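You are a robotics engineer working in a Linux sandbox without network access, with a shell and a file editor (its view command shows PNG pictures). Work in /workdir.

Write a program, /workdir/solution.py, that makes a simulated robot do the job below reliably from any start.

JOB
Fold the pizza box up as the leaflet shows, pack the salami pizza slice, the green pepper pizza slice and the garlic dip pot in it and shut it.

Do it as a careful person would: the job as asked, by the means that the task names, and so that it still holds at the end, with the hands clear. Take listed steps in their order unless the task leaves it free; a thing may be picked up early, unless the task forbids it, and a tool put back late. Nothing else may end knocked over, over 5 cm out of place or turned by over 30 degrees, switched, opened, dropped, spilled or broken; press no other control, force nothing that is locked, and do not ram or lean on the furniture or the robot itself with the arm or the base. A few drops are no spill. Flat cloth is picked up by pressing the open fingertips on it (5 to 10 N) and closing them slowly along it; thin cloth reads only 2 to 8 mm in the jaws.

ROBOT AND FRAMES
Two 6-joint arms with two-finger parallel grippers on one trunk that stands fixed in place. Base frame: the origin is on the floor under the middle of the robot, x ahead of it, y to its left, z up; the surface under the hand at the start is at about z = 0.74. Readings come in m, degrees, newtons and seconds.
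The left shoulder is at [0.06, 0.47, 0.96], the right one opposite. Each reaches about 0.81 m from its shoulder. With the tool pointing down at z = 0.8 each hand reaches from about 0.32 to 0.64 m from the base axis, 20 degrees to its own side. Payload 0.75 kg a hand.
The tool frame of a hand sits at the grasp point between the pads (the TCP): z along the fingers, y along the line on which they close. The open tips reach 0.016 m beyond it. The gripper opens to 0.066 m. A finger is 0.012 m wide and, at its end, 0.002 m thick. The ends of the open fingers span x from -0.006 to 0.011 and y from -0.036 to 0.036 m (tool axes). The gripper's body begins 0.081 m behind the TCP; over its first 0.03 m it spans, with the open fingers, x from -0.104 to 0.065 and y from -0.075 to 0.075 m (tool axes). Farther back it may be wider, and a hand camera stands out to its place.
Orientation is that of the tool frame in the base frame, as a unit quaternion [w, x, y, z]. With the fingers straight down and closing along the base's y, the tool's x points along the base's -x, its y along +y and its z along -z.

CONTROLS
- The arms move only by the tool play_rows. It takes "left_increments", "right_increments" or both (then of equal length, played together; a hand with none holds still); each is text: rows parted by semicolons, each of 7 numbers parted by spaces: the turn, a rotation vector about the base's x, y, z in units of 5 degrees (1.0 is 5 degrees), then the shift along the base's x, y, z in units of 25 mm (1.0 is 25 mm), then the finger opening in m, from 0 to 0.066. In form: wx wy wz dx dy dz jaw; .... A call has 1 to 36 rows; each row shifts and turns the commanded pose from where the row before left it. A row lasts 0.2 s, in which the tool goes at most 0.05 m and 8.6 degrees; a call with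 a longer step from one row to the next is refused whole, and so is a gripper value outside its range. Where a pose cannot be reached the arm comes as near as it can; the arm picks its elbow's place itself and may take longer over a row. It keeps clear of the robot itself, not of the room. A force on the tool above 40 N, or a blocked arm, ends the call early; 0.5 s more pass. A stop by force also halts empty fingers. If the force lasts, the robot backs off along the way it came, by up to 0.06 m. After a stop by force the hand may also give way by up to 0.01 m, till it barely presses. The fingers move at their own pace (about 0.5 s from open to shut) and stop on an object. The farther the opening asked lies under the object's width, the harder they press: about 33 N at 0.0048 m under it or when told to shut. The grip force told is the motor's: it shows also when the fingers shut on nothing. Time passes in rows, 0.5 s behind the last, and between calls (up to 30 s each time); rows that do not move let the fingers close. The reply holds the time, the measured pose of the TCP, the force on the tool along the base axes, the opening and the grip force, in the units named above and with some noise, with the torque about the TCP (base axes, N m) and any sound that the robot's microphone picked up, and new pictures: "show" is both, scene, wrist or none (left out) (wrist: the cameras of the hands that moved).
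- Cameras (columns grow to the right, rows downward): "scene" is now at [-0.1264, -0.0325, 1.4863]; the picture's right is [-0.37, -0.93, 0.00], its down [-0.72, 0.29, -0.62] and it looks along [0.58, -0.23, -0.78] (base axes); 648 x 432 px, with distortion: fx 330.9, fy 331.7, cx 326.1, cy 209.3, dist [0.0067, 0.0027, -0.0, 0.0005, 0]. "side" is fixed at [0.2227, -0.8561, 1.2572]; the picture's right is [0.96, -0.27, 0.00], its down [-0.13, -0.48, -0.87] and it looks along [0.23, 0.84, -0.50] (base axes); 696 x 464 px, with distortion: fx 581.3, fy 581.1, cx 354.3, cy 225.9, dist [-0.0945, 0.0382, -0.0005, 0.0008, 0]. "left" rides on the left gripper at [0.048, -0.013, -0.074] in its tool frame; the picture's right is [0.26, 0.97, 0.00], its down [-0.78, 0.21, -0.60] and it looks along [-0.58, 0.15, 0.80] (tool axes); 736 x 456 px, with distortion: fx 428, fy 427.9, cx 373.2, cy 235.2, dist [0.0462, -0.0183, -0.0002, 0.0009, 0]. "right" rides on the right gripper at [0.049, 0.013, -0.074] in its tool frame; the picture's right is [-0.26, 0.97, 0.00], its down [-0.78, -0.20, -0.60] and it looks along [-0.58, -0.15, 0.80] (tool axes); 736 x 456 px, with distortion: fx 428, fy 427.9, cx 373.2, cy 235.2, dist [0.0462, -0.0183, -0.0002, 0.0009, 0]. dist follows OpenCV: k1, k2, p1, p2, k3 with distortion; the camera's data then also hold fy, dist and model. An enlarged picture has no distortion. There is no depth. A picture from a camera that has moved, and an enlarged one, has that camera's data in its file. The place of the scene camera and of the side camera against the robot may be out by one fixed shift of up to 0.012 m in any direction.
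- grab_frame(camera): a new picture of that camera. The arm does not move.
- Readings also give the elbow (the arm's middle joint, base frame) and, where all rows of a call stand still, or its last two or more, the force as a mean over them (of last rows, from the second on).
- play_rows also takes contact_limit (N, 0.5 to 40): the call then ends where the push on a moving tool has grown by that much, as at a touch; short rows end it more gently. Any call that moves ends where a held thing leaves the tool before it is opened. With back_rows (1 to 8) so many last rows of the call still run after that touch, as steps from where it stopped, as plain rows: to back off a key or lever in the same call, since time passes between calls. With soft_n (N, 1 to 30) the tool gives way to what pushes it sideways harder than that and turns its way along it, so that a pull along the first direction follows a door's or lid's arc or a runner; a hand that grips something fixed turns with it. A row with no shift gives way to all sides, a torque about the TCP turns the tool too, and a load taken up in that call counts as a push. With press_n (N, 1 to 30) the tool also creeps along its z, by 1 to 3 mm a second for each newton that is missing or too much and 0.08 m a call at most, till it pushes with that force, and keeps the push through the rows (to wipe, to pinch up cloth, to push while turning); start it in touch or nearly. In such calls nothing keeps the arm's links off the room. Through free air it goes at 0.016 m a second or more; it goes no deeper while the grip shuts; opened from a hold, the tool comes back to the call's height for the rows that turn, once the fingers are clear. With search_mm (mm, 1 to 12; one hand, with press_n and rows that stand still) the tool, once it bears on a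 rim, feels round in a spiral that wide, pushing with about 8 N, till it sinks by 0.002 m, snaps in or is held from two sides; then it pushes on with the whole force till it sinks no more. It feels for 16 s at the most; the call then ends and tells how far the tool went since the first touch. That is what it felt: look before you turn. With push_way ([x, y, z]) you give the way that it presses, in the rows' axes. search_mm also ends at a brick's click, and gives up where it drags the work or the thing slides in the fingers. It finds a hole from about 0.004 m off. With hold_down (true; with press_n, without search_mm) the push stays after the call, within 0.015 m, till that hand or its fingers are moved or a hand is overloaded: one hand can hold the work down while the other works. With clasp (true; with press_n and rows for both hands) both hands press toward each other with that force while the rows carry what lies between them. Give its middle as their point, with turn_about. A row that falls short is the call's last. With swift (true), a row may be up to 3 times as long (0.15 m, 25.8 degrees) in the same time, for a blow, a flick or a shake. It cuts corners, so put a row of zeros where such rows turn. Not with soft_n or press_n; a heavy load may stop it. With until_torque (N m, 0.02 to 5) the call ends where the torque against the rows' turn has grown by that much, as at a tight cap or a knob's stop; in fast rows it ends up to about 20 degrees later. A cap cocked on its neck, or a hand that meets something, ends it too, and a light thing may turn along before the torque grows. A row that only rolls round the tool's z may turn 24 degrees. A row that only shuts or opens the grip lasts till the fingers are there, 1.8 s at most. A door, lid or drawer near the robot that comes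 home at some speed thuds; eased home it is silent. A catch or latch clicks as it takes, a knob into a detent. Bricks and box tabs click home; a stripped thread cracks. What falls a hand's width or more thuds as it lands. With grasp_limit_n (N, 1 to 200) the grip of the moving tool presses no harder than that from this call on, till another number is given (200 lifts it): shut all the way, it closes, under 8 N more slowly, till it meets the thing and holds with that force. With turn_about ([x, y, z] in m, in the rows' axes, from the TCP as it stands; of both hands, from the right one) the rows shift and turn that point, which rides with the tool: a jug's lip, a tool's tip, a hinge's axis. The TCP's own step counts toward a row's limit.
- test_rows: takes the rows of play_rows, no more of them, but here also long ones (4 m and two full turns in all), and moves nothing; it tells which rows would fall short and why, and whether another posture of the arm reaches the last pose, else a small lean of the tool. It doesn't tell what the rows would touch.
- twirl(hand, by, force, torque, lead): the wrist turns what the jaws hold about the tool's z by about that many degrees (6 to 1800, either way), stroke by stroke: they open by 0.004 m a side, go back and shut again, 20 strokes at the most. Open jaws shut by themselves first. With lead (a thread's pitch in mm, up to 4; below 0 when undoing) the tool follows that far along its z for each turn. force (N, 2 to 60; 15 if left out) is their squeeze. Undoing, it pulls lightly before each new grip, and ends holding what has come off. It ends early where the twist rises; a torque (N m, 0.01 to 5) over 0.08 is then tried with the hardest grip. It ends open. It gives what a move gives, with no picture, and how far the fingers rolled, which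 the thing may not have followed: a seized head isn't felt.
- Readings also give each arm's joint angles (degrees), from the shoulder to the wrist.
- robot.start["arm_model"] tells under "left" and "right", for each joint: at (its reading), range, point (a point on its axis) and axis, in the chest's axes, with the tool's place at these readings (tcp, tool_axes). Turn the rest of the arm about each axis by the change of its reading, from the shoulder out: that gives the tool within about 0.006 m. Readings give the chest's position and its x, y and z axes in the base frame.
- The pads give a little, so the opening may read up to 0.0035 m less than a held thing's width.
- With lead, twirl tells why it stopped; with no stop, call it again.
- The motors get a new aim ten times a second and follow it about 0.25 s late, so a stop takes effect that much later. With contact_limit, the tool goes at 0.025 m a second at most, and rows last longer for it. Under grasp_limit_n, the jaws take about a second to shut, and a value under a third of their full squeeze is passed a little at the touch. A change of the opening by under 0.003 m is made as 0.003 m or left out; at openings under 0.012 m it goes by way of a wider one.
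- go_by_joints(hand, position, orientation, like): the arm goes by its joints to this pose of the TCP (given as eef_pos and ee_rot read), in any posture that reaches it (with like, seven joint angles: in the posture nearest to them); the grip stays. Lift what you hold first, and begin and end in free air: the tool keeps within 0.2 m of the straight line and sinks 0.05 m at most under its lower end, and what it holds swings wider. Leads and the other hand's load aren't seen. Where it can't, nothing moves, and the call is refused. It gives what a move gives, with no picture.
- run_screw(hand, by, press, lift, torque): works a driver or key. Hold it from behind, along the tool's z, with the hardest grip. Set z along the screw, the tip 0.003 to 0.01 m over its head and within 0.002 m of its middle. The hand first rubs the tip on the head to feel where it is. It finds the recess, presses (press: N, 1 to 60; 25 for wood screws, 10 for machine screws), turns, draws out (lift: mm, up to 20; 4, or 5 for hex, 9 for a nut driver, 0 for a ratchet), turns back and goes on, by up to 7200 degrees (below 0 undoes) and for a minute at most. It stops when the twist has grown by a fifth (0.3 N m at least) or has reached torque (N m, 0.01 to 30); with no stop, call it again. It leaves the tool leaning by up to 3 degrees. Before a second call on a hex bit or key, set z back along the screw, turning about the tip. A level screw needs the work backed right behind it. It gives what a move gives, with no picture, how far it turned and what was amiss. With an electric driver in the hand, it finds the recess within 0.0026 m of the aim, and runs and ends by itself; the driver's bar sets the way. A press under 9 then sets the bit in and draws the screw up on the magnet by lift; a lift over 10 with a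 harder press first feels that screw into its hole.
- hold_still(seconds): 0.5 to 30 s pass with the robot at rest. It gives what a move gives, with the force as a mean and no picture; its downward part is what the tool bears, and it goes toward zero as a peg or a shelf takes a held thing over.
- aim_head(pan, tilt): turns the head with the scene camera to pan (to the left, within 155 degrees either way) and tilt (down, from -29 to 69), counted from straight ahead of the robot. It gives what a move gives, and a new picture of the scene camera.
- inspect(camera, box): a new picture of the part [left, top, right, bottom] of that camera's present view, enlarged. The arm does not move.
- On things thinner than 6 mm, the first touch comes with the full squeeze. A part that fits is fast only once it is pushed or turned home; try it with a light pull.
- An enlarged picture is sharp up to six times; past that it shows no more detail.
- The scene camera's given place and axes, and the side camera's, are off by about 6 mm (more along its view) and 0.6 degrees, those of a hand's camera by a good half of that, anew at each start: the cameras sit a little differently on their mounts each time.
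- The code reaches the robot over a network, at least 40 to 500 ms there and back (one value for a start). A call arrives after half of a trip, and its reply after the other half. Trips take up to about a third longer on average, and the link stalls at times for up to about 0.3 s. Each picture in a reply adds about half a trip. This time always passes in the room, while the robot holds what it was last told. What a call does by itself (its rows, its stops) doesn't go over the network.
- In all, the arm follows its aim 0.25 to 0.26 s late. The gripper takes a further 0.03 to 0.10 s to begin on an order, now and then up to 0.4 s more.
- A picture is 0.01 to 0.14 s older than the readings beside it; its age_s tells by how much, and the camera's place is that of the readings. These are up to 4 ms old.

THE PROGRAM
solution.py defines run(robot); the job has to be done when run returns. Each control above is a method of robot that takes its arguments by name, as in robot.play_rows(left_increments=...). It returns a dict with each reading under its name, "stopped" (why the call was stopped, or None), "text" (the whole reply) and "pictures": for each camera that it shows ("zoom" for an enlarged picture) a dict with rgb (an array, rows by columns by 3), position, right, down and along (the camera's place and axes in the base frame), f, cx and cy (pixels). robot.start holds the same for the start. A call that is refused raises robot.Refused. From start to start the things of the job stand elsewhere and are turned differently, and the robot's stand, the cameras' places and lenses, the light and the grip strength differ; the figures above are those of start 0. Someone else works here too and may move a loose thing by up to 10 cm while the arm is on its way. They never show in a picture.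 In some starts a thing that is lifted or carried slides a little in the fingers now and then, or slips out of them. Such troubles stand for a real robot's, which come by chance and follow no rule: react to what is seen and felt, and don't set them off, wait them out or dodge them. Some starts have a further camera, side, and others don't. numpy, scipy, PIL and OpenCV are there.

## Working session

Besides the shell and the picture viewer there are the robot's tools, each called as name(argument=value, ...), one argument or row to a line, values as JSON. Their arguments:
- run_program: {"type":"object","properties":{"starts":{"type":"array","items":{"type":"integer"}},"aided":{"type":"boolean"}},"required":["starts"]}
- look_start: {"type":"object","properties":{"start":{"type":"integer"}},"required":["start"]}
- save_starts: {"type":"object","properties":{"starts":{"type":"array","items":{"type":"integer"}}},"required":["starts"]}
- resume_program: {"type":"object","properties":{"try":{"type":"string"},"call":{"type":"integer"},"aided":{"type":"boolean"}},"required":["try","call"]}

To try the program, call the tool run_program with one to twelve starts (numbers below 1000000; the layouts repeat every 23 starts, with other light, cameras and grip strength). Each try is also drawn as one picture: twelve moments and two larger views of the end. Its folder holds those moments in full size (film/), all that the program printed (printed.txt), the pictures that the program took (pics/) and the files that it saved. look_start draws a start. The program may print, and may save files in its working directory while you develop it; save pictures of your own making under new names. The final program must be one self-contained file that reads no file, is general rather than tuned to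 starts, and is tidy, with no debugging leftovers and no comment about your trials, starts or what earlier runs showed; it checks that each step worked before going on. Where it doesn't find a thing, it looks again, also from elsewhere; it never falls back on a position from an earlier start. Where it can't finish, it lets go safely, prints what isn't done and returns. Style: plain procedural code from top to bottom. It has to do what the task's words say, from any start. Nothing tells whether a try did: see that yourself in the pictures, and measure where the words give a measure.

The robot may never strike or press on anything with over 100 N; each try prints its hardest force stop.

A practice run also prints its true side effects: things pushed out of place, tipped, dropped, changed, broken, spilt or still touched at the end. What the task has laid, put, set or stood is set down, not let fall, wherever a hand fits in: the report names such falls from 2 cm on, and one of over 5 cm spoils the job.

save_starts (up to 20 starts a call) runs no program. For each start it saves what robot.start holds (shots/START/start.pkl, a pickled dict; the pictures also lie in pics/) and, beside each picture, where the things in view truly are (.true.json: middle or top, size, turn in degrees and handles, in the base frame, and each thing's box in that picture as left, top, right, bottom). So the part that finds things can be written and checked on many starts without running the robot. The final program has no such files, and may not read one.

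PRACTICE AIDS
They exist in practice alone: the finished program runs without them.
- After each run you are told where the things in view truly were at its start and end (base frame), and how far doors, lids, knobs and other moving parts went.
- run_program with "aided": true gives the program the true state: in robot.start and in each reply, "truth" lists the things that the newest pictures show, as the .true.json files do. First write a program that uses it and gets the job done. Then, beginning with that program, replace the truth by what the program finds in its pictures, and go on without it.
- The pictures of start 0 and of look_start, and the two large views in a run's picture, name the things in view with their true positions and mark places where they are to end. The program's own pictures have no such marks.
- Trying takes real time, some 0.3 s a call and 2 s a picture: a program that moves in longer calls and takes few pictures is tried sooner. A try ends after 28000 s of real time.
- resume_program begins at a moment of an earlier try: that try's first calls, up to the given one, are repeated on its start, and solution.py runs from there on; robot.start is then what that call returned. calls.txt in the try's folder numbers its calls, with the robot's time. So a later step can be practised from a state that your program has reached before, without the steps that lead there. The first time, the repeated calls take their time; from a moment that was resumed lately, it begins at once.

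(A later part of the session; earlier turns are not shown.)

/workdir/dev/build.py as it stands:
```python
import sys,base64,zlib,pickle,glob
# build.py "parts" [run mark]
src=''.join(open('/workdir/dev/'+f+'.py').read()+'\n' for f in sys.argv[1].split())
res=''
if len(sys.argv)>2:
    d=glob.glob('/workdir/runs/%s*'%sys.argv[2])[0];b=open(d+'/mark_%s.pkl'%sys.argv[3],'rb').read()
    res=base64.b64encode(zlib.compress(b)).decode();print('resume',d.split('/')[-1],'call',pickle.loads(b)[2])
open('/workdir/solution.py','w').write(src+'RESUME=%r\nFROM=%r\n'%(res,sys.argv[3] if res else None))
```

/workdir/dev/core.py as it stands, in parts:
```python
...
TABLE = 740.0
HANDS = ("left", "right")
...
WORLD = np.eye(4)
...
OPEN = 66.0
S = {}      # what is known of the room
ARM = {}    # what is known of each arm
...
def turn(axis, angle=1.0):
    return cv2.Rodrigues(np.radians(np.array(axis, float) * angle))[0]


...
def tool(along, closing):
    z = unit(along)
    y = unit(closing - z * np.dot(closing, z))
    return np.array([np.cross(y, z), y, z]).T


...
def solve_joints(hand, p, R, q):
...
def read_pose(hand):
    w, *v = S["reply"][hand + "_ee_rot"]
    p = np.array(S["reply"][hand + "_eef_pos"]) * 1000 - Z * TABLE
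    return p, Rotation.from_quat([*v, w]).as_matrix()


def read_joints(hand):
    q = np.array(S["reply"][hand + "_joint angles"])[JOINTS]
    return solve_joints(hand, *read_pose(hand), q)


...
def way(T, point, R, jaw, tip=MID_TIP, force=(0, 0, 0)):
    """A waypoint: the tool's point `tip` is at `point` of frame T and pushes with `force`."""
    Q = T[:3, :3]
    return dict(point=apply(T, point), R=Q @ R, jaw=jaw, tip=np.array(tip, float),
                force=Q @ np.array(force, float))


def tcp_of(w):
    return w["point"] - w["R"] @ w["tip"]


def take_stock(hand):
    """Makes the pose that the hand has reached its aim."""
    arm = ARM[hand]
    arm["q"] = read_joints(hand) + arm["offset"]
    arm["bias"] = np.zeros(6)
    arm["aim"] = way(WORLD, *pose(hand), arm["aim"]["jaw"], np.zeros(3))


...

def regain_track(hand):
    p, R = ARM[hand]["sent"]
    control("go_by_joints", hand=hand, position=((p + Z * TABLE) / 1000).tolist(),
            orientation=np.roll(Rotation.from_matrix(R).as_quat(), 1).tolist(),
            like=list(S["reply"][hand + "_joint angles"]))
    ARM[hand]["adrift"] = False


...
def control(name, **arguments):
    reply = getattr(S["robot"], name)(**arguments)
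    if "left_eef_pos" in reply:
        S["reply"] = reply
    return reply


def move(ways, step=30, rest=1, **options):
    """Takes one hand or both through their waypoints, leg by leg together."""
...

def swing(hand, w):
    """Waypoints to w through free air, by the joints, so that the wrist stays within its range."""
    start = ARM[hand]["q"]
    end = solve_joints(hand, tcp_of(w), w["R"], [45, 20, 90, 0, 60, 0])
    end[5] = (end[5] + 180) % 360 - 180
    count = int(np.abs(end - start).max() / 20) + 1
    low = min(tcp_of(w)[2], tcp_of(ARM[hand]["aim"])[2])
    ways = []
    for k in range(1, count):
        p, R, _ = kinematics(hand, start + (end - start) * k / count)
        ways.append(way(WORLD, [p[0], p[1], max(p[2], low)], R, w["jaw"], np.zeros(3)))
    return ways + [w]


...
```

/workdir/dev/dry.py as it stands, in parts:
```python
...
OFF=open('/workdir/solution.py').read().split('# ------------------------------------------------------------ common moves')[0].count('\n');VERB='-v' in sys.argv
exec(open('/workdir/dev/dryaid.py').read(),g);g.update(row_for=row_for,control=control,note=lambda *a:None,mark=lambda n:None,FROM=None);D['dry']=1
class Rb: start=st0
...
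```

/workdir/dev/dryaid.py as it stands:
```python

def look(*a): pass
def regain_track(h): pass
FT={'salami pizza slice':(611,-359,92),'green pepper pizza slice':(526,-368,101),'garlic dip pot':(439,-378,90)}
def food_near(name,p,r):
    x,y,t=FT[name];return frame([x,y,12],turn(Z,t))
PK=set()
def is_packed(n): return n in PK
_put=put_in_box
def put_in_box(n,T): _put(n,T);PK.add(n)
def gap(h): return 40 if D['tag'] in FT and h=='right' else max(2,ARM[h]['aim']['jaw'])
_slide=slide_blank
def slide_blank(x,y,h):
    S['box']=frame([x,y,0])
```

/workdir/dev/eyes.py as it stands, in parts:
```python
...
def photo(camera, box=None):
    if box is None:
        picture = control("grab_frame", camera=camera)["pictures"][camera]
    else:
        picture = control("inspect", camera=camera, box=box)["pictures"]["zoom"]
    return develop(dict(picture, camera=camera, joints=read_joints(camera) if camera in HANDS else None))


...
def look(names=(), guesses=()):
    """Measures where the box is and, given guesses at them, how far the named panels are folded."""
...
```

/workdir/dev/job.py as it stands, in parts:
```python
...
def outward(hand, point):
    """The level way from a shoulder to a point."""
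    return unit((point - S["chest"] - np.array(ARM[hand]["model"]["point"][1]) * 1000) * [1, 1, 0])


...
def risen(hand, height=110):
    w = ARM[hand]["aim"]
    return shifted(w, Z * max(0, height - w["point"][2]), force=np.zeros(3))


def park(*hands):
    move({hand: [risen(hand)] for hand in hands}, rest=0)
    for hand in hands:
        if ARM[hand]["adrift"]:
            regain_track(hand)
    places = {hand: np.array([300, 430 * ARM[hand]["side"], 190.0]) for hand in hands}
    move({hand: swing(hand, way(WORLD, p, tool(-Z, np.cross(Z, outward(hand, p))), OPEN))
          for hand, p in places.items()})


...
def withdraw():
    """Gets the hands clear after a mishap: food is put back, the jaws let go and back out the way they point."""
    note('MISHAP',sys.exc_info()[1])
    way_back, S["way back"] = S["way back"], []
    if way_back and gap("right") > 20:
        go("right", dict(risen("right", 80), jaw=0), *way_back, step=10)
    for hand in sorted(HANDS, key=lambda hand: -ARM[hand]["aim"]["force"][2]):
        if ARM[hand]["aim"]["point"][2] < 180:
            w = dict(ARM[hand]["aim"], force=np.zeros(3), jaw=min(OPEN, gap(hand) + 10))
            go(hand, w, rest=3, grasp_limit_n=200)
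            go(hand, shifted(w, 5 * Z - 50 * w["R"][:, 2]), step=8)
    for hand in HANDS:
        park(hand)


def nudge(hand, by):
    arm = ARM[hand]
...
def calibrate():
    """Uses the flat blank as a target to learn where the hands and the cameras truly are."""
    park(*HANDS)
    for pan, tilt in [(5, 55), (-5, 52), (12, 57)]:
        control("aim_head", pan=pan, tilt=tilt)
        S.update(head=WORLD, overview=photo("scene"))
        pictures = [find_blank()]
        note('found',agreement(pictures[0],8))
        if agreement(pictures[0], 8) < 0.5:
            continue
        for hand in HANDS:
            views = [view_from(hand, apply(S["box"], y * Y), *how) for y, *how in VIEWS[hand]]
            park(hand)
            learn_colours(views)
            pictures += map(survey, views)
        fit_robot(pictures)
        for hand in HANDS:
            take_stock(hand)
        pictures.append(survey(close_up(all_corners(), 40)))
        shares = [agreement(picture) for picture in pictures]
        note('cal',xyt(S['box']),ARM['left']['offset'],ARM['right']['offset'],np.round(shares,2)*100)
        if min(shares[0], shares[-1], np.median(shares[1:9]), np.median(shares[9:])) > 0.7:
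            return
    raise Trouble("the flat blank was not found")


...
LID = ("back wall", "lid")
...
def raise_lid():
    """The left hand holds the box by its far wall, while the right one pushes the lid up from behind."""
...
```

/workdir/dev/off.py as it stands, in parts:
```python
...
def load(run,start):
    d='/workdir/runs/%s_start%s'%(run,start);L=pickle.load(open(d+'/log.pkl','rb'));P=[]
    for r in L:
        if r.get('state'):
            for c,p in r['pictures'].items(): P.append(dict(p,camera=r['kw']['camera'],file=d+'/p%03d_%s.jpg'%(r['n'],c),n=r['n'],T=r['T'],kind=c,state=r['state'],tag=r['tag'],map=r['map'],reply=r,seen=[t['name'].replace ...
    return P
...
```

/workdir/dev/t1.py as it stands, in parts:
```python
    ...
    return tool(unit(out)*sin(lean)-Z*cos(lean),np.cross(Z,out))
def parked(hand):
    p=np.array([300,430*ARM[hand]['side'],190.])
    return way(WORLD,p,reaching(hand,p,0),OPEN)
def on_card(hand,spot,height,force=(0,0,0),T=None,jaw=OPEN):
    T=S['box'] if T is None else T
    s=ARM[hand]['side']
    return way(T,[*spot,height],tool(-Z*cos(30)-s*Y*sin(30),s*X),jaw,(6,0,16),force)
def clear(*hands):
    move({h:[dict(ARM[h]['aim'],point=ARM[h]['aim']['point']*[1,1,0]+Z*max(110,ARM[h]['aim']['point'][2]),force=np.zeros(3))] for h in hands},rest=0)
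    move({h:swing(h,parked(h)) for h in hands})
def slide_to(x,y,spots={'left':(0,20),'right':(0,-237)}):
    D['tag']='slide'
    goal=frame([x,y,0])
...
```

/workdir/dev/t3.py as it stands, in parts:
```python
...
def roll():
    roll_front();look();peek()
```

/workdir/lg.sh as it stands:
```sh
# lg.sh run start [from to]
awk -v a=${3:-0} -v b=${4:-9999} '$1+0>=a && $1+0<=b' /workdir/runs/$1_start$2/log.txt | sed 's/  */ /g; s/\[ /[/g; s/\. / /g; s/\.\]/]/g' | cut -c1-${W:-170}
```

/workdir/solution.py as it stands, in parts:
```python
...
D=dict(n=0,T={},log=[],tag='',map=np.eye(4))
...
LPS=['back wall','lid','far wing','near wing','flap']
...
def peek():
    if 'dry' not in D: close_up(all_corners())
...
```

View /workdir/m.png

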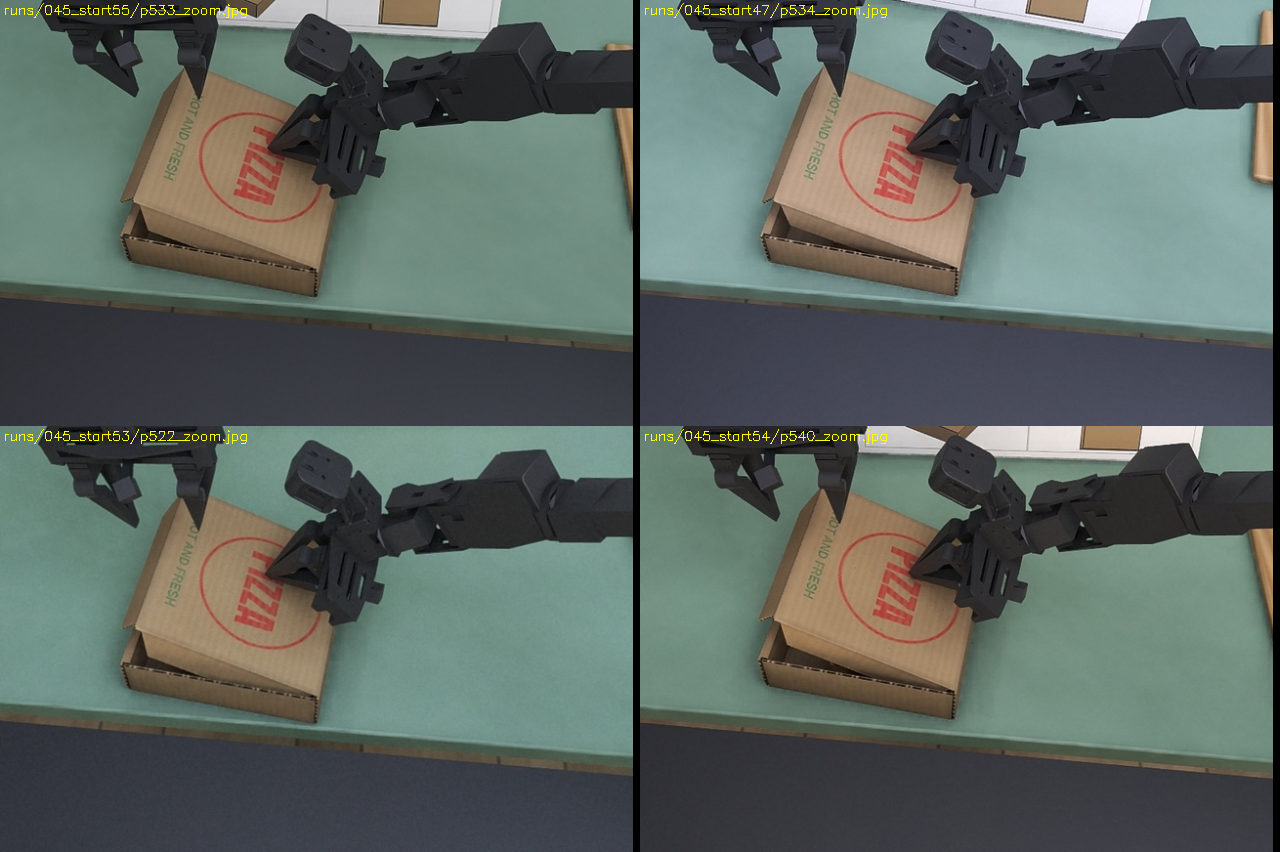

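```bash
cd /workdir && python3 - <<'E'
import pickle,numpy as np
np.set_printoptions(precision=3,suppress=True,linewidth=200)
L=pickle.load(open('runs/045_start49/log.pkl','rb'))
s,a,*_=pickle.loads(open('runs/045_start49/mark_calibrate.pkl','rb').read())
print({k:v for k,v in s['reply'].items() if 'joint' in k or 'eef' in k or 'rot' in k})
print(a['left']['model']['range'],a['left']['model']['at'],a['left']['q'])
for r in L:
    print(r['n'],r['name'],{k:(v if len(str(v))<200 else str(v)[:600]) for k,v in r['kw'].items()});print('  ',r['left_joint angles'],r['left_eef_pos'],r['right_joint angles'])
print(L[-1]['text'][:900])
import glob
for f in sorted(glob.glob('shots/*/start.pkl'),key=lambda s:int(s.split('/')[1])):
    st=pickle.load(open(f,'rb'));print(f.split('/')[1],np.round(st['left_joint angles']).astype(int),np.round(st['right_joint angles']).astype(int),st['left_eef_pos'])
E
```

```text
{'left_eef_pos': [0.2888, 0.0011, 1.0606], 'left_ee_rot': [-0.006, 0.004, 1.0, 0.01], 'left_joint angles': [63.9, 48.4, 0.0, 12.6, 0.2, 120.3, 63.6], 'right_eef_pos': [0.3487, -0.3016, 1.0158], 'right_ee_rot': [-0.007, -0.002, 1.0, -0.005], 'right_joint angles': [30.3, -3.4, 0.0, 102.5, -0.1, 82.0, 30.1]}
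[[-175.0, 175.0], [-104.0, 70.0], [0.0, 0.0], [2.0, 178.0], [-175.0, 175.0], [-105.0, 126.0], [-175.0, 175.0]] [63.95, 48.37, 0.0, 12.57, 0.18, 120.32, 63.6] [ 63.942  49.061  11.226   0.175 121.064  63.523]
1 play_rows {'left_increments': '-0.2700 -0.1317 -0.0002 -0.0074 0.0147 0.3660 0.0660', 'right_increments': '0.1511 -0.2592 0.0000 0.1195 0.0696 0.3253 0.0660'}
   [63.9, 48.4, 0.0, 12.5, 0.1, 120.3, 63.6] [0.2892, 0.001, 1.0607] [30.3, -3.4, 0.0, 102.1, -0.2, 82.0, 30.1]
2 go_by_joints {'hand': 'left', 'position': [0.28861502219340834, 0.001466816601500416, 1.0697499608245047], 'orientation': [-0.0002048702649830592, 0.004019930034159287, 0.9999903521017008, -0.0017589469040690934], 'like': [63.9, 48.4, 0.0, 12.5, 0.1, 120.3, 63.6]}
   [63.9, 48.1, 0.0, 14.4, 0.2, 119.1, 63.6] [0.2896, -0.0009, 1.0547] [30.3, -3.4, 0.0, 102.1, 0.0, 81.7, 30.1]
3 go_by_joints {'hand': 'right', 'position': [0.3516881245535761, -0.29985950229304287, 1.0239313793902471], 'orientation': [0.004321604718841513, -0.0019911108896546945, 0.9999874458774131, 0.0015707633962445395], 'like': [30.3, -3.4, 0.0, 102.1, 0.0, 81.7, 30.1]}
   [64.0, 48.1, 0.0, 14.5, 0.2, 119.0, 63.6] [0.2896, -0.0009, 1.0545] [30.3, -3.4, 0.0, 102.1, 0.0, 81.7, 30.1]
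4 play_rows {'left_increments': '0.9052 0.5073 -0.1170 0.8625 0.8074 -0.8982 0.0660;1.0882 0.7657 -0.0928 0.7218 0.8920 -0.8810 0.0660;0.4978 0.5358 -0.0802 0.7515 0.8082 -0.3753 0.0660;1.2709 1.1287 -0.0282 0.1286 1.3187 -1.4443 0.0660;1.1442 1.2572 -0.0093 0.3529 1.2512 -0.7698 0.0660;0.9657 1.3987 0.0338 0.4391 0.9735 -0.3458 0.0660;0.9005 1.4397 0.0810 0.1650 1.0473 -0.5848 0.0660;0.7631 1.5116 0.1511 0.2832 0.9433 -0.4859 0.0660;0.5935 1.5743 0.2437 0.3420 0.9156 -0.4871 0.0660;0.5840 1.5733 0.2714 0.1334 0.8650 -0.9478 0.0660;0.4799 1.5908 0.3592 0.1648 0.8481 -1.0479 0.0660;0.1835 1.5981 0.5498 0.2528 0.9041 -0.8138 0.', 'right_increments': '0.0336 -0.0934 0.3263 -0.2406 -1.0041 -0.3928 0.0660;0.0002 -0.0346 0.3077 -0.1829 -0.9213 -0.4577 0.0660;0.0006 -0.0327 0.3067 -0.1831 -0.9213 -0.4568 0.0660;-0.0145 -0.0391 0.3075 -0.4287 -0.7845 -0.5008 0.0660;-0.0143 -0.0373 0.3065 -0.4292 -0.7849 -0.5003 0.0660;-0.0137 -0.0355 0.3049 -0.4294 -0.7852 -0.4995 0.0660;0.0000 0.0000 -0.0000 0.0000 0.0000 0.0000 0.0660;0.0000 0.0000 -0.0000 0.0000 0.0000 0.0000 0.0660;0.0000 0.0000 -0.0000 0.0000 0.0000 0.0000 0.0660;0.0000 0.0000 -0.0000 0.0000 0.0000 0.0000 0.0660;0.0000 0.0000 -0.0000 0.0000 0.0000 0.0000 0.0660;0.0000 0.0000 -0.0000 0.0000 '}
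   [47.8, 48.6, 0.0, 41.5, -0.7, 125.1, 44.9] [0.3635, 0.1384, 0.9502] [9.4, -17.6, 0.0, 130.0, -0.1, 66.8, 0.3]
time: 4.8
left_eef_pos: [0.3635, 0.1384, 0.9502]
left_ee_rot: [-0.204, 0.022, 0.953, 0.222]
left_ft_force: [-0.2, -0.5, 3.3]
left_moment: [-0.11, -0.11, 0.07]
left_finger_gap: 0.0659
left_gripper_force: 0.1
left_joint angles: [47.8, 48.6, 0.0, 41.5, -0.7, 125.1, 44.9]
left_elbow: [0.238, 0.274, 1.1141]
left hand out of reach, approached as far as the arm can: row 6 (row 6: joint 5 at its end (1 is at the shoulder); short by 0.018 m and 6.0 degrees)
right_eef_pos: [0.3031, -0.4299, 0.9499]
right_ee_rot: [0.007, -0.08, 0.997, 0.0]
right_ft_force: [6.6, 1.7, -0.3]
right_moment: [-0.08, 0.02, -0.1]
right_finger_gap: 0.0659
right_gripper_force: 0.1
right_joint angles: [9.4, -17.6, 0.0, 130.0, -0.1, 66.8, 0.3]
right_elbow: [0.0269, -0.476, 1.2639]
left joints allow a turn about the tool's z of: [220.0, -130.0]
right joints allow a turn about the tool's z of: [170.0, -170.0]
chest position: [0.
0 [65 42  0 48  0 91 65] [ 24 -13   0 108   0  87  24] [0.2867, -0.0201, 0.9412]
1 [ 62  26   0  52   0 104  61] [32  6  0 93  0 82 31] [0.2843, 0.0553, 1.0684]
2 [65 41  0 45  0 96 64] [ 31 -10   0 103   0  88  30] [0.2874, -0.0139, 0.9709]
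3 [ 64  40   0  31   0 110  63] [21  6  0 91  0 85 21] [0.2886, 0.0076, 1.0511]
4 [64 38  0 47  0 97 64] [ 8  4  0 84  0 94  8] [0.2884, -0.0008, 0.9931]
5 [ 62  28   0  52   0 101  62] [30 -2  0 90  0 93 30] [0.2861, 0.0394, 1.0456]
6 [ 62  31   0  43   0 107  62] [14  7  0 86  0 88 14] [0.287, 0.0357, 1.0683]
7 [64 39  0 47  0 95 64] [10  8  0 90  0 84 10] [0.2875, -0.0081, 0.9759]
8 [64 39  0 54  0 88 64] [  7  -8   0 107   0  82   7] [0.2876, -0.0075, 0.9411]
9 [ 57  42   0  36   0 104  56] [ 24  -4   0 103   0  81  23] [0.3516, 0.0241, 1.0075]
10 [ 63  34   0  46   0 102  63] [16 10  0 87  0 85 16] [0.288, 0.0192, 1.0336]
11 [ 64  47   0  15   0 119  64] [24 -5  0 95  0 91 24] [0.2884, 0.0027, 1.0629]
12 [ 63  39   0  31   0 111  63] [38 -3  0 92  0 92 38] [0.2889, 0.0124, 1.059]
13 [ 58  46   0  34   0 102  57] [ 16  -9   0 108   0  82  16] [0.3521, 0.0089, 0.9836]
14 [57 41  0 42  0 99 56] [14  6  0 90  0 85 13] [0.3516, 0.0226, 0.9861]
15 [55 32  0 58  0 92 55] [14 15  0 86  0 80 14] [0.3481, 0.0549, 0.9832]
16 [55 31  0 61  0 89 55] [ 13   0   0 103   0  78  13] [0.3475, 0.0613, 0.9766]
17 [57 40  0 47  0 94 57] [ 22  -3   0 107   0  78  22] [0.3516, 0.0215, 0.9621]
18 [ 57  45   0  27   0 109  57] [  8  -5   0 103   0  82   8] [0.3535, 0.0199, 1.0233]
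19 [ 57  42   0  36   0 103  56] [ 32  -6   0 112   0  76  31] [0.3521, 0.0246, 1.0068]
20 [65 41  0 50  0 90 65] [ 25  -5   0 110   0  76  25] [0.2875, -0.0165, 0.9416]
21 [54 29  0 64  0 89 54] [20 -2  0 96  0 87 20] [0.3455, 0.0706, 0.982]
22 [56 36  0 49  0 97 56] [38 -3  0 95  0 89 38] [0.3504, 0.0406, 0.997]
```

```bash
cd /workdir/dev && python3 - <<'E'
s=open('core.py').read()
def rep(a,b):
    global s
    assert s.count(a)==1,(s.count(a),a)
    s=s.replace(a,b)
rep('''def regain_track(hand):
    p, R = ARM[hand]["sent"]
    control("go_by_joints", hand=hand, position=((p + Z * TABLE) / 1000).tolist(),
            orientation=np.roll(Rotation.from_matrix(R).as_quat(), 1).tolist(),
            like=list(S["reply"][hand + "_joint angles"]))
    ARM[hand]["adrift"] = False
''','''def regain_track(hand, p, R, q):
    """Sends the arm to a pose by its joints, in the posture nearest to q."""
    control("go_by_joints", hand=hand, position=((p + Z * TABLE) / 1000).tolist(),
            orientation=np.roll(Rotation.from_matrix(R).as_quat(), 1).tolist(), like=np.insert(q, 2, 0).tolist())
    ARM[hand].update(sent=(p, R), adrift=False)
''')
rep('''    end = solve_joints(hand, tcp_of(w), w["R"], [45, 20, 90, 0, 60, 0])
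    end[5] = (end[5] + 180) % 360 - 180
''','''    end = posture_for(hand, w)
''')
rep('''def swing(hand, w):
''','''def posture_for(hand, w):
    q = solve_joints(hand, tcp_of(w), w["R"], [45, 20, 90, 0, 60, 0])
    q[5] = (q[5] + 180) % 360 - 180
    return q


def swing(hand, w):
''')
rep('''    start = ARM[hand]["q"]
    end = posture_for(hand, w)
''','''    start, end = ARM[hand]["q"], posture_for(hand, w)
''')
open('core.py','w').write(s)
s=open('job.py').read()
rep('''def park(*hands):
    move({hand: [risen(hand)] for hand in hands}, rest=0)
    for hand in hands:
        if ARM[hand]["adrift"]:
            regain_track(hand)
    places = {hand: np.array([300, 430 * ARM[hand]["side"], 190.0]) for hand in hands}
    move({hand: swing(hand, way(WORLD, p, tool(-Z, np.cross(Z, outward(hand, p))), OPEN))
          for hand, p in places.items()})
''','''def parked(hand):
    p = np.array([300, 430 * ARM[hand]["side"], 190.0])
    return way(WORLD, p, tool(-Z, np.cross(Z, outward(hand, p))), OPEN)


def park(*hands):
    move({hand: [risen(hand)] for hand in hands}, rest=0)
    for hand in hands:
        if ARM[hand]["adrift"]:
            regain_track(hand, *ARM[hand]["sent"], read_joints(hand))
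    move({hand: swing(hand, parked(hand)) for hand in hands})
''')
rep('''    park(*HANDS)
    for pan, tilt in''','''    for hand in HANDS:
        w = parked(hand)
        regain_track(hand, tcp_of(w), w["R"], posture_for(hand, w))
        take_stock(hand)
    for pan, tilt in''')
open('job.py','w').write(s)
s=open('dryaid.py').read().replace('def regain_track(h)','def regain_track(h,*a)');open('dryaid.py','w').write(s)
E
cat > diag2.py <<'E'

LPS[:]=['back wall','lid','far wing','near wing','flap','far back ear','near back ear','far side','near side']
_go=go
def go(hand,*ways,**o):
    if D['tag']=='lid' and hand=='right' and len(ways)>8:
        for k in range(0,len(ways),4):
            _go(hand,*ways[k:k+4],**o);peek();st('seg',hand,None,LPS)
    else: _go(hand,*ways,**o)
def main():
    peek();st('start','right',None,LPS);raise_lid()
E
python3 build.py "core eyes job diag2 hooks" 045_start40 shut_lid; grep -n "^def main\|^def go\|^LPS" ../solution.py; python3 build.py "core eyes job hooks diag2" 045_start40 shut_lid; grep -n "^def main\|^def go\|^LPS" ../solution.py; sed -n 531,534p ../runs/045_start40/calls.txt
```

```text
resume 045_start40 call 532
241:def go(hand, *ways, **options):
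1521:LPS[:]=['back wall','lid','far wing','near wing','flap','far back ear','near back ear','far side','near side']
1523:def go(hand,*ways,**o):
1528:def main():
1537:LPS=['back wall','lid','far wing','near wing','flap']
1593:def main():
resume 045_start40 call 532
241:def go(hand, *ways, **options):
1526:LPS=['back wall','lid','far wing','near wing','flap']
1582:def main():
1603:LPS[:]=['back wall','lid','far wing','near wing','flap','far back ear','near back ear','far side','near side']
1605:def go(hand,*ways,**o):
1610:def main():
531 1110.4 s inspect
532 1111.5 s inspect
533 1115.6 s play_rows
534 1115.8 s inspect
```

resume_program(
  try="045_start40",
  call=532,
  aided=true,
)

```text
start 40: the program ran to its end; ended at 1199 s after 70 calls; force stops 0; side effects: pizza box lid is still touched; picture: runs/046_start40/film.png
truly, at the start (base frame, m): pizza box middle [0.473, 0.1, 0.741], turned -174.0 degrees; salami pizza slice middle [0.569, -0.378, 0.762], turned 97.0 degrees; pizza box inside top [0.473, 0.099, 0.743], turned -174.0 degrees; green pepper pizza slice middle [0.486, -0.396, 0.762], turned 106.0 degrees; garlic dip pot middle [0.4, -0.415, 0.763], turned -78.0 degrees; pizza box right back ear middle [0.371, -0.032, 0.741], turned to 0.0 degrees (shut 90.0, open 0.0); pizza box right side middle [0.358, 0.088, 0.741], turned to 0.0 degrees (shut 90.0, open 0.0); pizza box right lid wing middle [0.393, -0.15, 0.741], turned to 0.0 degrees (shut 90.0, open 0.0); pizza box back wall middle [0.486, -0.02, 0.741], turned to -0.0 degrees (shut 90.0, open 0.0); pizza board middle [0.486, -0.396, 0.746], turned -78.0 degrees; pizza box lid flap middle [0.51, -0.246, 0.741], turned to 0.0 degrees (shut 90.0, open 0.0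); pizza box lid middle [0.498, -0.136, 0.741], turned to 0.0 degrees (shut 90.0, open 0.0); pizza box right front ear middle [0.345, 0.21, 0.741], turned to -0.0 degrees (shut 90.0, open 0.0); pizza box front wall middle [0.46, 0.221, 0.741], turned to -0.0 degrees (shut 90.0, open 0.0); pizza box left back ear middle [0.601, -0.007, 0.741], turned to 0.0 degrees (shut 90.0, open 0.0); pizza box wall top middle [0.457, 0.249, 0.741], turned to -0.0 degrees (shut 90.0, open 0.0)
truly, at the end (base frame, m): pizza box middle [0.352, 0.1, 0.741], turned 175.0 degrees; salami pizza slice middle [0.393, 0.083, 0.753], turned 72.0 degrees; pizza box inside top [0.352, 0.098, 0.743], turned 175.0 degrees; green pepper pizza slice middle [0.307, 0.09, 0.753], turned 100.0 degrees; garlic dip pot middle [0.355, 0.138, 0.754], turned -83.0 degrees; pizza box lid middle [0.351, 0.088, 0.826], turned to 66.5 degrees (shut 90.0, open 0.0); pizza box left lid wing middle [0.437, 0.092, 0.81], turned to 95.6 degrees (shut 90.0, open 0.0); pizza box back wall middle [0.345, 0.004, 0.766], turned to 90.5 degrees (shut 90.0, open 0.0); pizza box left back ear middle [0.409, 0.002, 0.766], turned to 90.0 degrees (shut 90.0, open 0.0); pizza box left side middle [0.444, 0.093, 0.766], turned to 89.3 degrees (shut 90.0, open 0.0); pizza box right lid wing middle [0.265, 0.106, 0.81], turned to 89.2 degrees (shut 90.0, open 0.0); pizza box lid flap middle [0.359, 0.184, 0.846], turned to 77.5 degrees (shut 90.0, open 0.0); pizza box right back ear middle [0.281, 0.012, 0.766], turned to 90.0 degrees (shut 90.0, open 0.0); pizza box right side middle [0.261, 0.107, 0.766], turned to 90.0 degrees (shut 90.0, open 0.0); pizza box wall top middle [0.36, 0.193, 0.791], turned to 89.1 degrees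 (shut 90.0, open 0.0); pizza box inner wall middle [0.359, 0.19, 0.767], turned to 90.1 degrees (shut 90.0, open 0.0)
truly, parts that move: pizza box right back ear turns from 90 (shut) to 0 (open) degrees: 0 at the start, -65.3 to 164.6 on the way, 90 at the end; pizza box right side turns from 90 (shut) to 0 (open) degrees: 0 at the start, 0 to 158.4 on the way, 90 at the end; pizza box right lid wing turns from 90 (shut) to 0 (open) degrees: 0 at the start, 0 to 161.8 on the way, 89.2 at the end; pizza box back wall turns from 90 (shut) to 0 (open) degrees: -0 at the start, -0.3 to 90.5 on the way, 90.5 at the end; pizza box lid flap turns from 90 (shut) to 0 (open) degrees: 0 at the start, 0 to 135.4 on the way, 77.5 at the end; pizza box lid turns from 90 (shut) to 0 (open) degrees: 0 at the start, -0.1 to 66.5 on the way, 66.5 at the end; pizza box right front ear turns from 90 (shut) to 0 (open) degrees: -0 at the start, -69.9 to 158.9 on the way, 89.6 at the end; pizza box front wall turns from 90 (shut) to 0 (open) degrees: -0 at the start, -0 to 90.6 on the way, 89.4 at the end
```

```bash
cd /workdir; W=170 sh lg.sh 046 40 | cut -c1-150
```

```text
533 start r [-0.7 -523.2 197.7] F [7 2 1] gap 66.1 box 3 4 0 0? -0.0 97.3 89.2 77.5 0? 0? 0? 90.1
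535 look [350.8 90.1 -5.3] 1.00 err [-2.8 -4.1 -0.3] far back ear 90/79
541 rim l [90.8 39.2 36.8] F [5 -2 0] gap 2.0 box 2 4 0 0.0 -0.0? 97.3? 89.2? 77.5 79.6 86.4 90.3 90.1
544 pinch r [86.9 -264 25.7] F [-5 -4 2] gap 2.6 box 2 4 1 0.0? -0.1 96.3 89.2 77.5 79.6 86.4? 90.4 90.1?
546 seg r [86.8 -257 53.8] F [1 1 -6] gap 2.6 box 2 4 1 0.0? 2.2 95.9 89.2 77.5 79.6 86.4? 90.4 90.1?
548 seg r [85.7 -243.1 82.8] F [-7 -9 -1] gap 2.6 box 2 4 0 0.0? 8.5 95.4 89.2 77.5 79.8 86.4? 90.0 90.1?
550 seg r [85.9 -226.3 107.1] F [-7 -10 -1] gap 2.9 box 1 5 0 0.0? 10.9 93.9 89.2 77.5 80.7 86.4? 89.1 90.1?
552 seg r [86.9 -204 127.8] F [-7 -13 -2] gap 3.5 box 1 5 0 26.9 17.4 91.9 89.2? 77.5 82.0 86.4? 88.9 90.1?
554 seg r [88.1 -180.1 144.8] F [-8 -14 -1] gap 3.5 box 1 5 0 26.9? 15.5 91.0 89.2 77.5 84.9 86.4? 89.2 90.1?
556 seg r [88.8 -172.6 148.2] F [-8 -15 -2] gap 3.8 box 2 5 1 26.9? 15.1 90.5 89.2 77.5 85.4 86.4? 89.2 90.1?
556 raised r [88.8 -172.6 148.2] F [-8 -15 -2] gap 3.8 box 2 5 1 26.9? 15.1 90.5 89.2 77.5 85.4 86.4? 89.2 90.1?
558 seg r [87.8 -204.5 126.7] F [7 11 -1] gap 3.5 box 2 5 1 26.9? 14.2 92.5 89.2 77.5 83.5 86.4? 89.3 90.1?
560 seg r [85.1 -232.2 99 ] F [4 8 -2] gap 2.9 box 1 5 0 26.9? 7.6 95.7 89.2 77.5 81.2 86.4? 89.4 90.1?
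562 seg r [85 -243.2 82.3] F [7 9 -4] gap 2.9 box 1 5 0 26.9? 5.4 95.7 89.2 77.5 79.8 86.4? 89.4 90.1?
567 look [349.3 91.9 -5.3] 1.00 err [-2.5 -3.3 -0.3] back wall 12/10 lid 0/2 far back ear 90/79
569 under r [27.5 -310.2 28.2] F [-4 -4 4] gap 0.0 box 3 4 0 10.1? 2.6 95.7 89.2 77.5 79.8 86.4? 89.5 90.0?
571 seg r [25.4 -292.3 89.1] F [-2 -2 -8] gap 0.0 box 2 4 0 10.1? 9.2 95.7 89.2 77.5 80.2 86.4? 89.1 90.0?
573 seg r [25.2 -270.4 128.1] F [2 -1 -5] gap 0.0 box 2 4 0 10.1? 16.3 95.7 89.2 77.5 81.4 86.4? 88.9 90.0?
575 seg r [24.6 -241.5 161.2] F [2 0 -6] gap 0.0 box 2 5 0 10.1? 14.0 95.7 89.2 77.5 84.8 86.4? 89.1 90.0?
577 seg r [24.3 -233.6 166.5] F [1 -2 -6] gap 0.0 box 2 5 0 10.1? 14.5 95.7 89.2 77.5 85.1 86.4? 89.1 90.0?
577 lid 51 r [24.3 -233.6 166.5] F [1 -2 -6] gap 0.0 box 2 5 0 10.1? 14.5 95.7 89.2 77.5 85.1 86.4? 89.1 90.0?
579 seg r [22.7 -185.6 165.4] F [-5 -5 1] gap 0.0 box 2 5 0 10.1? 14.9 95.6 89.2 77.5 86.5 86.4? 89.2 90.0?
581 seg r [23 -143.4 155.2] F [-4 -7 2] gap 0.0 box 2 5 0 63.8 14.8 95.6 89.2 77.5 87.6 86.4? 89.2 90.0?
583 seg r [22.1 -110.8 146.2] F [-4 -8 0] gap 0.0 box 2 5 0 75.7 14.6 95.6 89.2 77.5 88.5 86.4? 89.2 90.0?
585 seg r [22.3 -104.2 145.8] F [-4 -8 1] gap 0.0 box 2 5 0 78.6 14.2 95.6 89.2 77.5 88.7 86.4? 89.2 90.0?
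585 lid 90 r [22.3 -104.2 145.8] F [-4 -8 1] gap 0.0 box 2 5 0 78.6 14.2 95.6 89.2 77.5 88.7 86.4? 89.2 90.0?
587 seg r [21.5 -76.6 138.5] F [-5 -9 1] gap 0.0 box 2 5 0 90.3 13.8 95.6 89.2 77.5 89.8 86.4? 89.2 90.0?
589 seg r [23.1 -61.7 129.1] F [-5 -11 2] gap 0.0 box 2 5 0 90.5 24.2 95.6 89.2 77.5 90.0 86.4? 89.2 90.0?
591 seg r [22.6 -45.6 118.2] F [-2 -4 4] gap 0.0 box 2 5 0 90.5 37.0 95.6 89.2 77.5 90.0 86.4? 89.3 90.0?
593 seg r [22.3 -41.3 116.1] F [-2 -3 4] gap 0.0 box 2 5 0 90.5 40.0 95.6 89.2 77.5 90.0 86.4? 89.3 90.0?
593 lid 129 r [22.3 -41.3 116.1] F [-2 -3 4] gap 0.0 box 2 5 0 90.5 40.0 95.6 89.2 77.5 90.0 86.4? 89.3 90.0?
598 seg r [22.3 -31 108.5] F [0 -3 5] gap 0.0 box 2 8 0 90.5 47.5 95.6 89.2 77.5 90.0 90.0 89.3 90.0
600 seg r [22.4 -24.4 99.3] F [1 1 6] gap 0.0 box 2 8 0 90.5 56.4 95.6 89.2 77.5 90.0 90.0 89.3 90.0
602 seg r [20.9 -20.2 87.1] F [-4 -8 4] gap 0.0 box 2 8 0 90.5 66.5 95.6 89.2 77.5 90.0 90.0 89.3 90.0
602 ajar r [20.9 -20.2 87.1] F [-4 -8 4] gap 0.0 box 2 8 0 90.5 66.5 95.6 89.2 77.5 90.0 90.0 89.3 90.0
602 END {'front wall': 89.4, 'wall top': 89.1, 'inner wall': 90.1, 'back wall': 90.5, 'lid': 66.5, 'flap': 77.5, 'far side': 89.3, 'near side': 90.0, 
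```

```bash
cd /workdir && python3 - <<'E'
import cv2,numpy as np
d='runs/045_start40/'
out=[]
for n,(x0,y0,x1,y1) in [(551,(.3,.2,.95,.8)),(562,(.1,.15,.75,.75)),(584,(.1,.05,.75,.7)),(641,(.05,.05,.7,.7))]:
    im=cv2.imread(d+'p%d_zoom.jpg'%n);h,w=im.shape[:2];c=im[int(y0*h):int(y1*h),int(x0*w):int(x1*w)]
    c=cv2.resize(c,(760,480),interpolation=cv2.INTER_CUBIC);c=np.clip((c/255.)**0.7*280,0,255).astype(np.uint8);cv2.putText(c,str(n),(5,20),0,.7,(0,255,255),2);out.append(c)
cv2.imwrite('m.png',np.vstack([np.hstack(out[:2]),np.hstack(out[2:])]))
E
W=150 sh lg.sh 045 40 139 224 | grep -E "look|push 160"
```

```text
139 look [413 105.9 1.7] 0.99 near side 88 near front ear -37 near back ear -35
141 look [412.8 106 1.7] 0.98
144 look [413.2 105 1.7] 0.98
149 push 160 r [-37.7 20.7 22.1] F [9 -4 -4] gap 39.4
156 look [413.7 104.9 1.6] 0.98 near side 80 near back ear 91
158 look [413.7 104.9 1.7] 0.98
169 look [388.9 114.4 -5.6] 0.97
171 look [388.9 114.7 -5.6] 0.97
174 look [389.3 113.6 -5.6] 0.97
182 push 160 r [-33.1 -12.5 25.3] F [11 4 10] gap 39.1
189 look [390.3 112.3 -5.6] 0.96 far side 84 far back ear 90
191 look [390.3 112.3 -5.6] 0.97
194 look [390.5 112.4 -5.6] 0.96
199 push 160 l [-34.9 14.1 21 ] F [4 -3 7] gap 40.9
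206 look [390.5 112.2 -5.6] 0.95 far side 81 far front ear 83
208 look [390.5 112.2 -5.6] 0.97
212 look [391.7 114 -5.6] 0.96
217 push 160 l [-36.7 -14.9 20.1] F [-2 -7 7] gap 40.6
224 look [391.6 113.4 -5.5] 1.00 near side 73 near front ear 85
```

View /workdir/m.png

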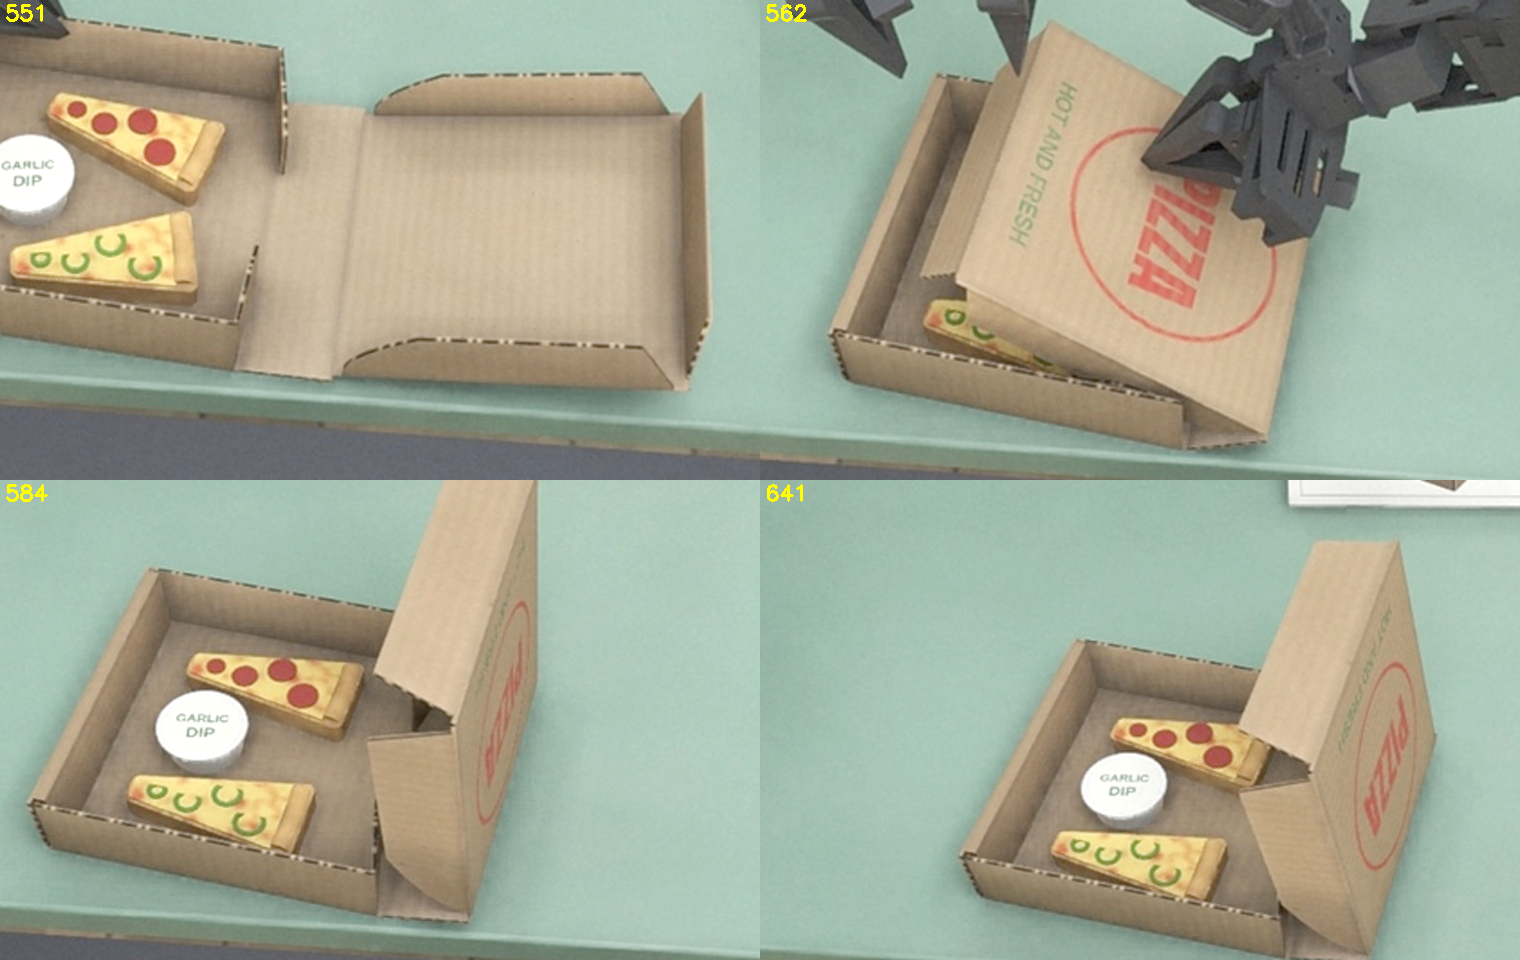

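```bash
cd /workdir && python3 - <<'E'
import pickle,glob
for d in sorted(glob.glob('runs/04[01]_start*')):
    try: L=pickle.load(open(d+'/log.pkl','rb'))
    except Exception as e: continue
    for nm in('left back ear','right back ear'):
        v=[(r['time'],t['now']) for r in L for t in r.get('truth',[]) if t['name'].endswith(nm)]
        v=[x for x in v if x[1]>60];o=[];last=None
        for t,a in v:
            if last is None or abs(a-last)>1.2: o.append('%d:%.0f'%(t,a));last=a
        print(d[5:],nm[:5],' '.join(o)[:130])
E
grep -h "push 160 r" runs/045_start*/log.txt | sed 's/  */ /g' | cut -c1-70 | paste - - 
```

```text
149 push 160 r [-37.7 20.7 22.1] F [ 9 -4 -4] gap 39.4	182 push 160 r [-33.1 -12.5 25.3] F [11 4 10] gap 39.1
159 push 160 r [-37.5 17.5 19.6] F [10 -3 -6] gap 40.3	192 push 160 r [-30.8 -16.1 24.7] F [13 4 10] gap 39.5
150 push 160 r [-37.5 18.8 21.5] F [10 -3 -5] gap 39.7	184 push 160 r [-34.1 -17.4 21.4] F [13 3 9] gap 40.2
156 push 160 r [-36.7 16.3 19.8] F [ 9 -4 -6] gap 39.7	186 push 160 r [-30.9 -16.2 23.5] F [12 3 11] gap 39.7
150 push 160 r [-37.7 16.6 19.3] F [10 -5 -6] gap 40.5	180 push 160 r [-35. -14.2 21.6] F [13 3 10] gap 39.4
152 push 160 r [-39.4 20.4 20.2] F [10 -4 -7] gap 40.3	187 push 160 r [-32.1 -14. 23.6] F [14 3 9] gap 40.0
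165 push 160 r [-40. 17.4 20.7] F [ 9 -4 -5] gap 40.1	200 push 160 r [-33.8 -10.3 22.8] F [11 4 8] gap 39.5
151 push 160 r [-38.8 18.1 20.2] F [10 -4 -6] gap 40.2	179 push 160 r [-32. -16. 25.8] F [14 3 9] gap 38.8
149 push 160 r [-40.5 17.6 22.3] F [ 6 -3 -3] gap 40.3	183 push 160 r [-33. -16.4 23.1] F [10 3 9] gap 39.8
148 push 160 r [-39.4 20. 19.8] F [ 9 -4 -6] gap 39.4	181 push 160 r [-33.3 -11.9 23.1] F [12 3 8] gap 39.6
147 push 160 r [-37.7 17.5 21.1] F [10 -3 -6] gap 39.8	176 push 160 r [-31. -17.6 25.1] F [13 4 8] gap 41.5Traceback (most recent call last):
  File "<stdin>", line 6, in <module>
KeyError: 'time'
```

```bash
cd /workdir && python3 - <<'E'
import pickle,glob
for d in sorted(glob.glob('runs/04[01]_start*')):
    try: L=pickle.load(open(d+'/log.pkl','rb'))
    except Exception as e: continue
    for nm in('left back ear','right back ear'):
        v=[(r['n'],t['now']) for r in L for t in r.get('truth',[]) if t['name'].endswith(nm)]
        v=[x for x in v if x[1]>60];o=[];last=None
        for t,a in v:
            if last is None or abs(a-last)>1.2: o.append('%d:%.0f'%(t,a));last=a
        if o: print(d[5:],nm[:5],' '.join(o)[:130])
E
```

```text
040_start7 left  494:84 503:86 504:84 510:86 511:89 512:90
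040_start7 right 494:88 515:90
041_start10 left  177:69 178:113 179:160 180:85 522:87 530:85 532:89
041_start10 right 144:63 145:118 146:165 147:88 535:90
041_start11 left  187:70 188:115 189:158 190:83
041_start11 right 152:64 153:120 154:169 155:89
041_start13 left  205:64 206:111 207:152 208:80 541:84 542:80 550:82 551:88 552:90
041_start13 right 159:64 160:118 161:168 162:90
041_start14 left  209:68 210:115 211:153 212:80
041_start14 right 176:63 177:118 178:167 179:88
041_start3 left  197:65 198:111 199:156 200:82 688:86 689:82 697:86 698:89 699:90
041_start3 right 164:61 165:118 166:161 167:85 701:90
041_start5 left  190:66 191:112 192:155 193:82 524:86 525:82 533:85 534:89 535:90
041_start5 right 156:63 157:120 158:167 159:88 538:90
041_start6 left  194:72 195:114 196:158 197:82 649:86 650:82 658:85 659:89 660:90
041_start6 right 161:63 162:118 163:166 164:87 662:90
041_start8 left  184:68 185:111 186:153 187:80 553:85 554:80 562:82 563:88 564:90
041_start8 right 150:64 151:119 152:166 153:88 567:90
```

```bash
cd /workdir/dev && cat > mkmark.py <<'E'
# mkmark.py run start n name : state after call n, from the last saved state before it
import sys;exec(open('/workdir/dev/off.py').read())
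run,start,n,name=sys.argv[1:5];n=int(n);d='/workdir/runs/%s_start%s'%(run,start);L=pickle.load(open(d+'/log.pkl','rb'))
k=max(r['n'] for r in L if r.get('state') and r['n']<=n);s,a,_,T,M=pickle.loads(L[k-1]['state']);S.update(s);ARM.update(a)
for r in L[k:n]:
    for h in HANDS:
        for row in filter(None,r['kw'].get(h+'_increments','').split(';')):
            v=np.array(row.split(),float);p,R=ARM[h]['sent'];ARM[h]['sent']=(p+v[3:6]*25,turn(v[:3]*5)@R)
r=L[n-1];S['reply']={x:r[x] for x in S['reply'] if x in r}
for h in HANDS: ARM[h]['aim']=r['aim'][h];ARM[h]['q']=solve_joints(h,tcp_of(r['aim'][h]),r['aim'][h]['R'],read_joints(h));print(ARM[h]['sent'][0],read_pose(h)[0])
exec(' '.join(sys.argv[5:]))
open(d+'/mark_%s.pkl'%name,'wb').write(pickle.dumps((dict(S),ARM,n,T,M)))
E
python3 mkmark.py 045 40 555 jam "S['box']=frame([350.1,92.6,0],turn(Z,-6.5))"
cat > diag2.py <<'E'

LPS[:]=['back wall','lid','far wing','near wing','flap','far back ear','near back ear','far side','near side']
def main():
    S['folds'].update({'back wall':79,'lid':11})
    def show(t):
        photo('scene');photo('side') if False else None;peek();st(t,'right',None,LPS)
    show('jam');control('grab_frame',camera='left');control('grab_frame',camera='right');st('jam','left',None,LPS)
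    look(LID,[(79,11),(30,75)])
    go('right',*map(lid_at,np.arange(87,20,-3.0)),step=12);show('down')
    go('right',*map(lid_at,np.arange(24,52,3.0)),step=12)
    go('right',*map(lid_at,np.arange(54,91,3.0)),step=12);show('up')
    look(LID,[(79,11),(30,75)])
E
python3 build.py "core eyes job hooks diag2" 045_start40 jam
```

```text
[452.9 137.6  61.5] [452.6 139.1  48.7]
[363.1 -17.9 167.4] [362.4 -25.4 159.3]
resume 045_start40 call 555
```

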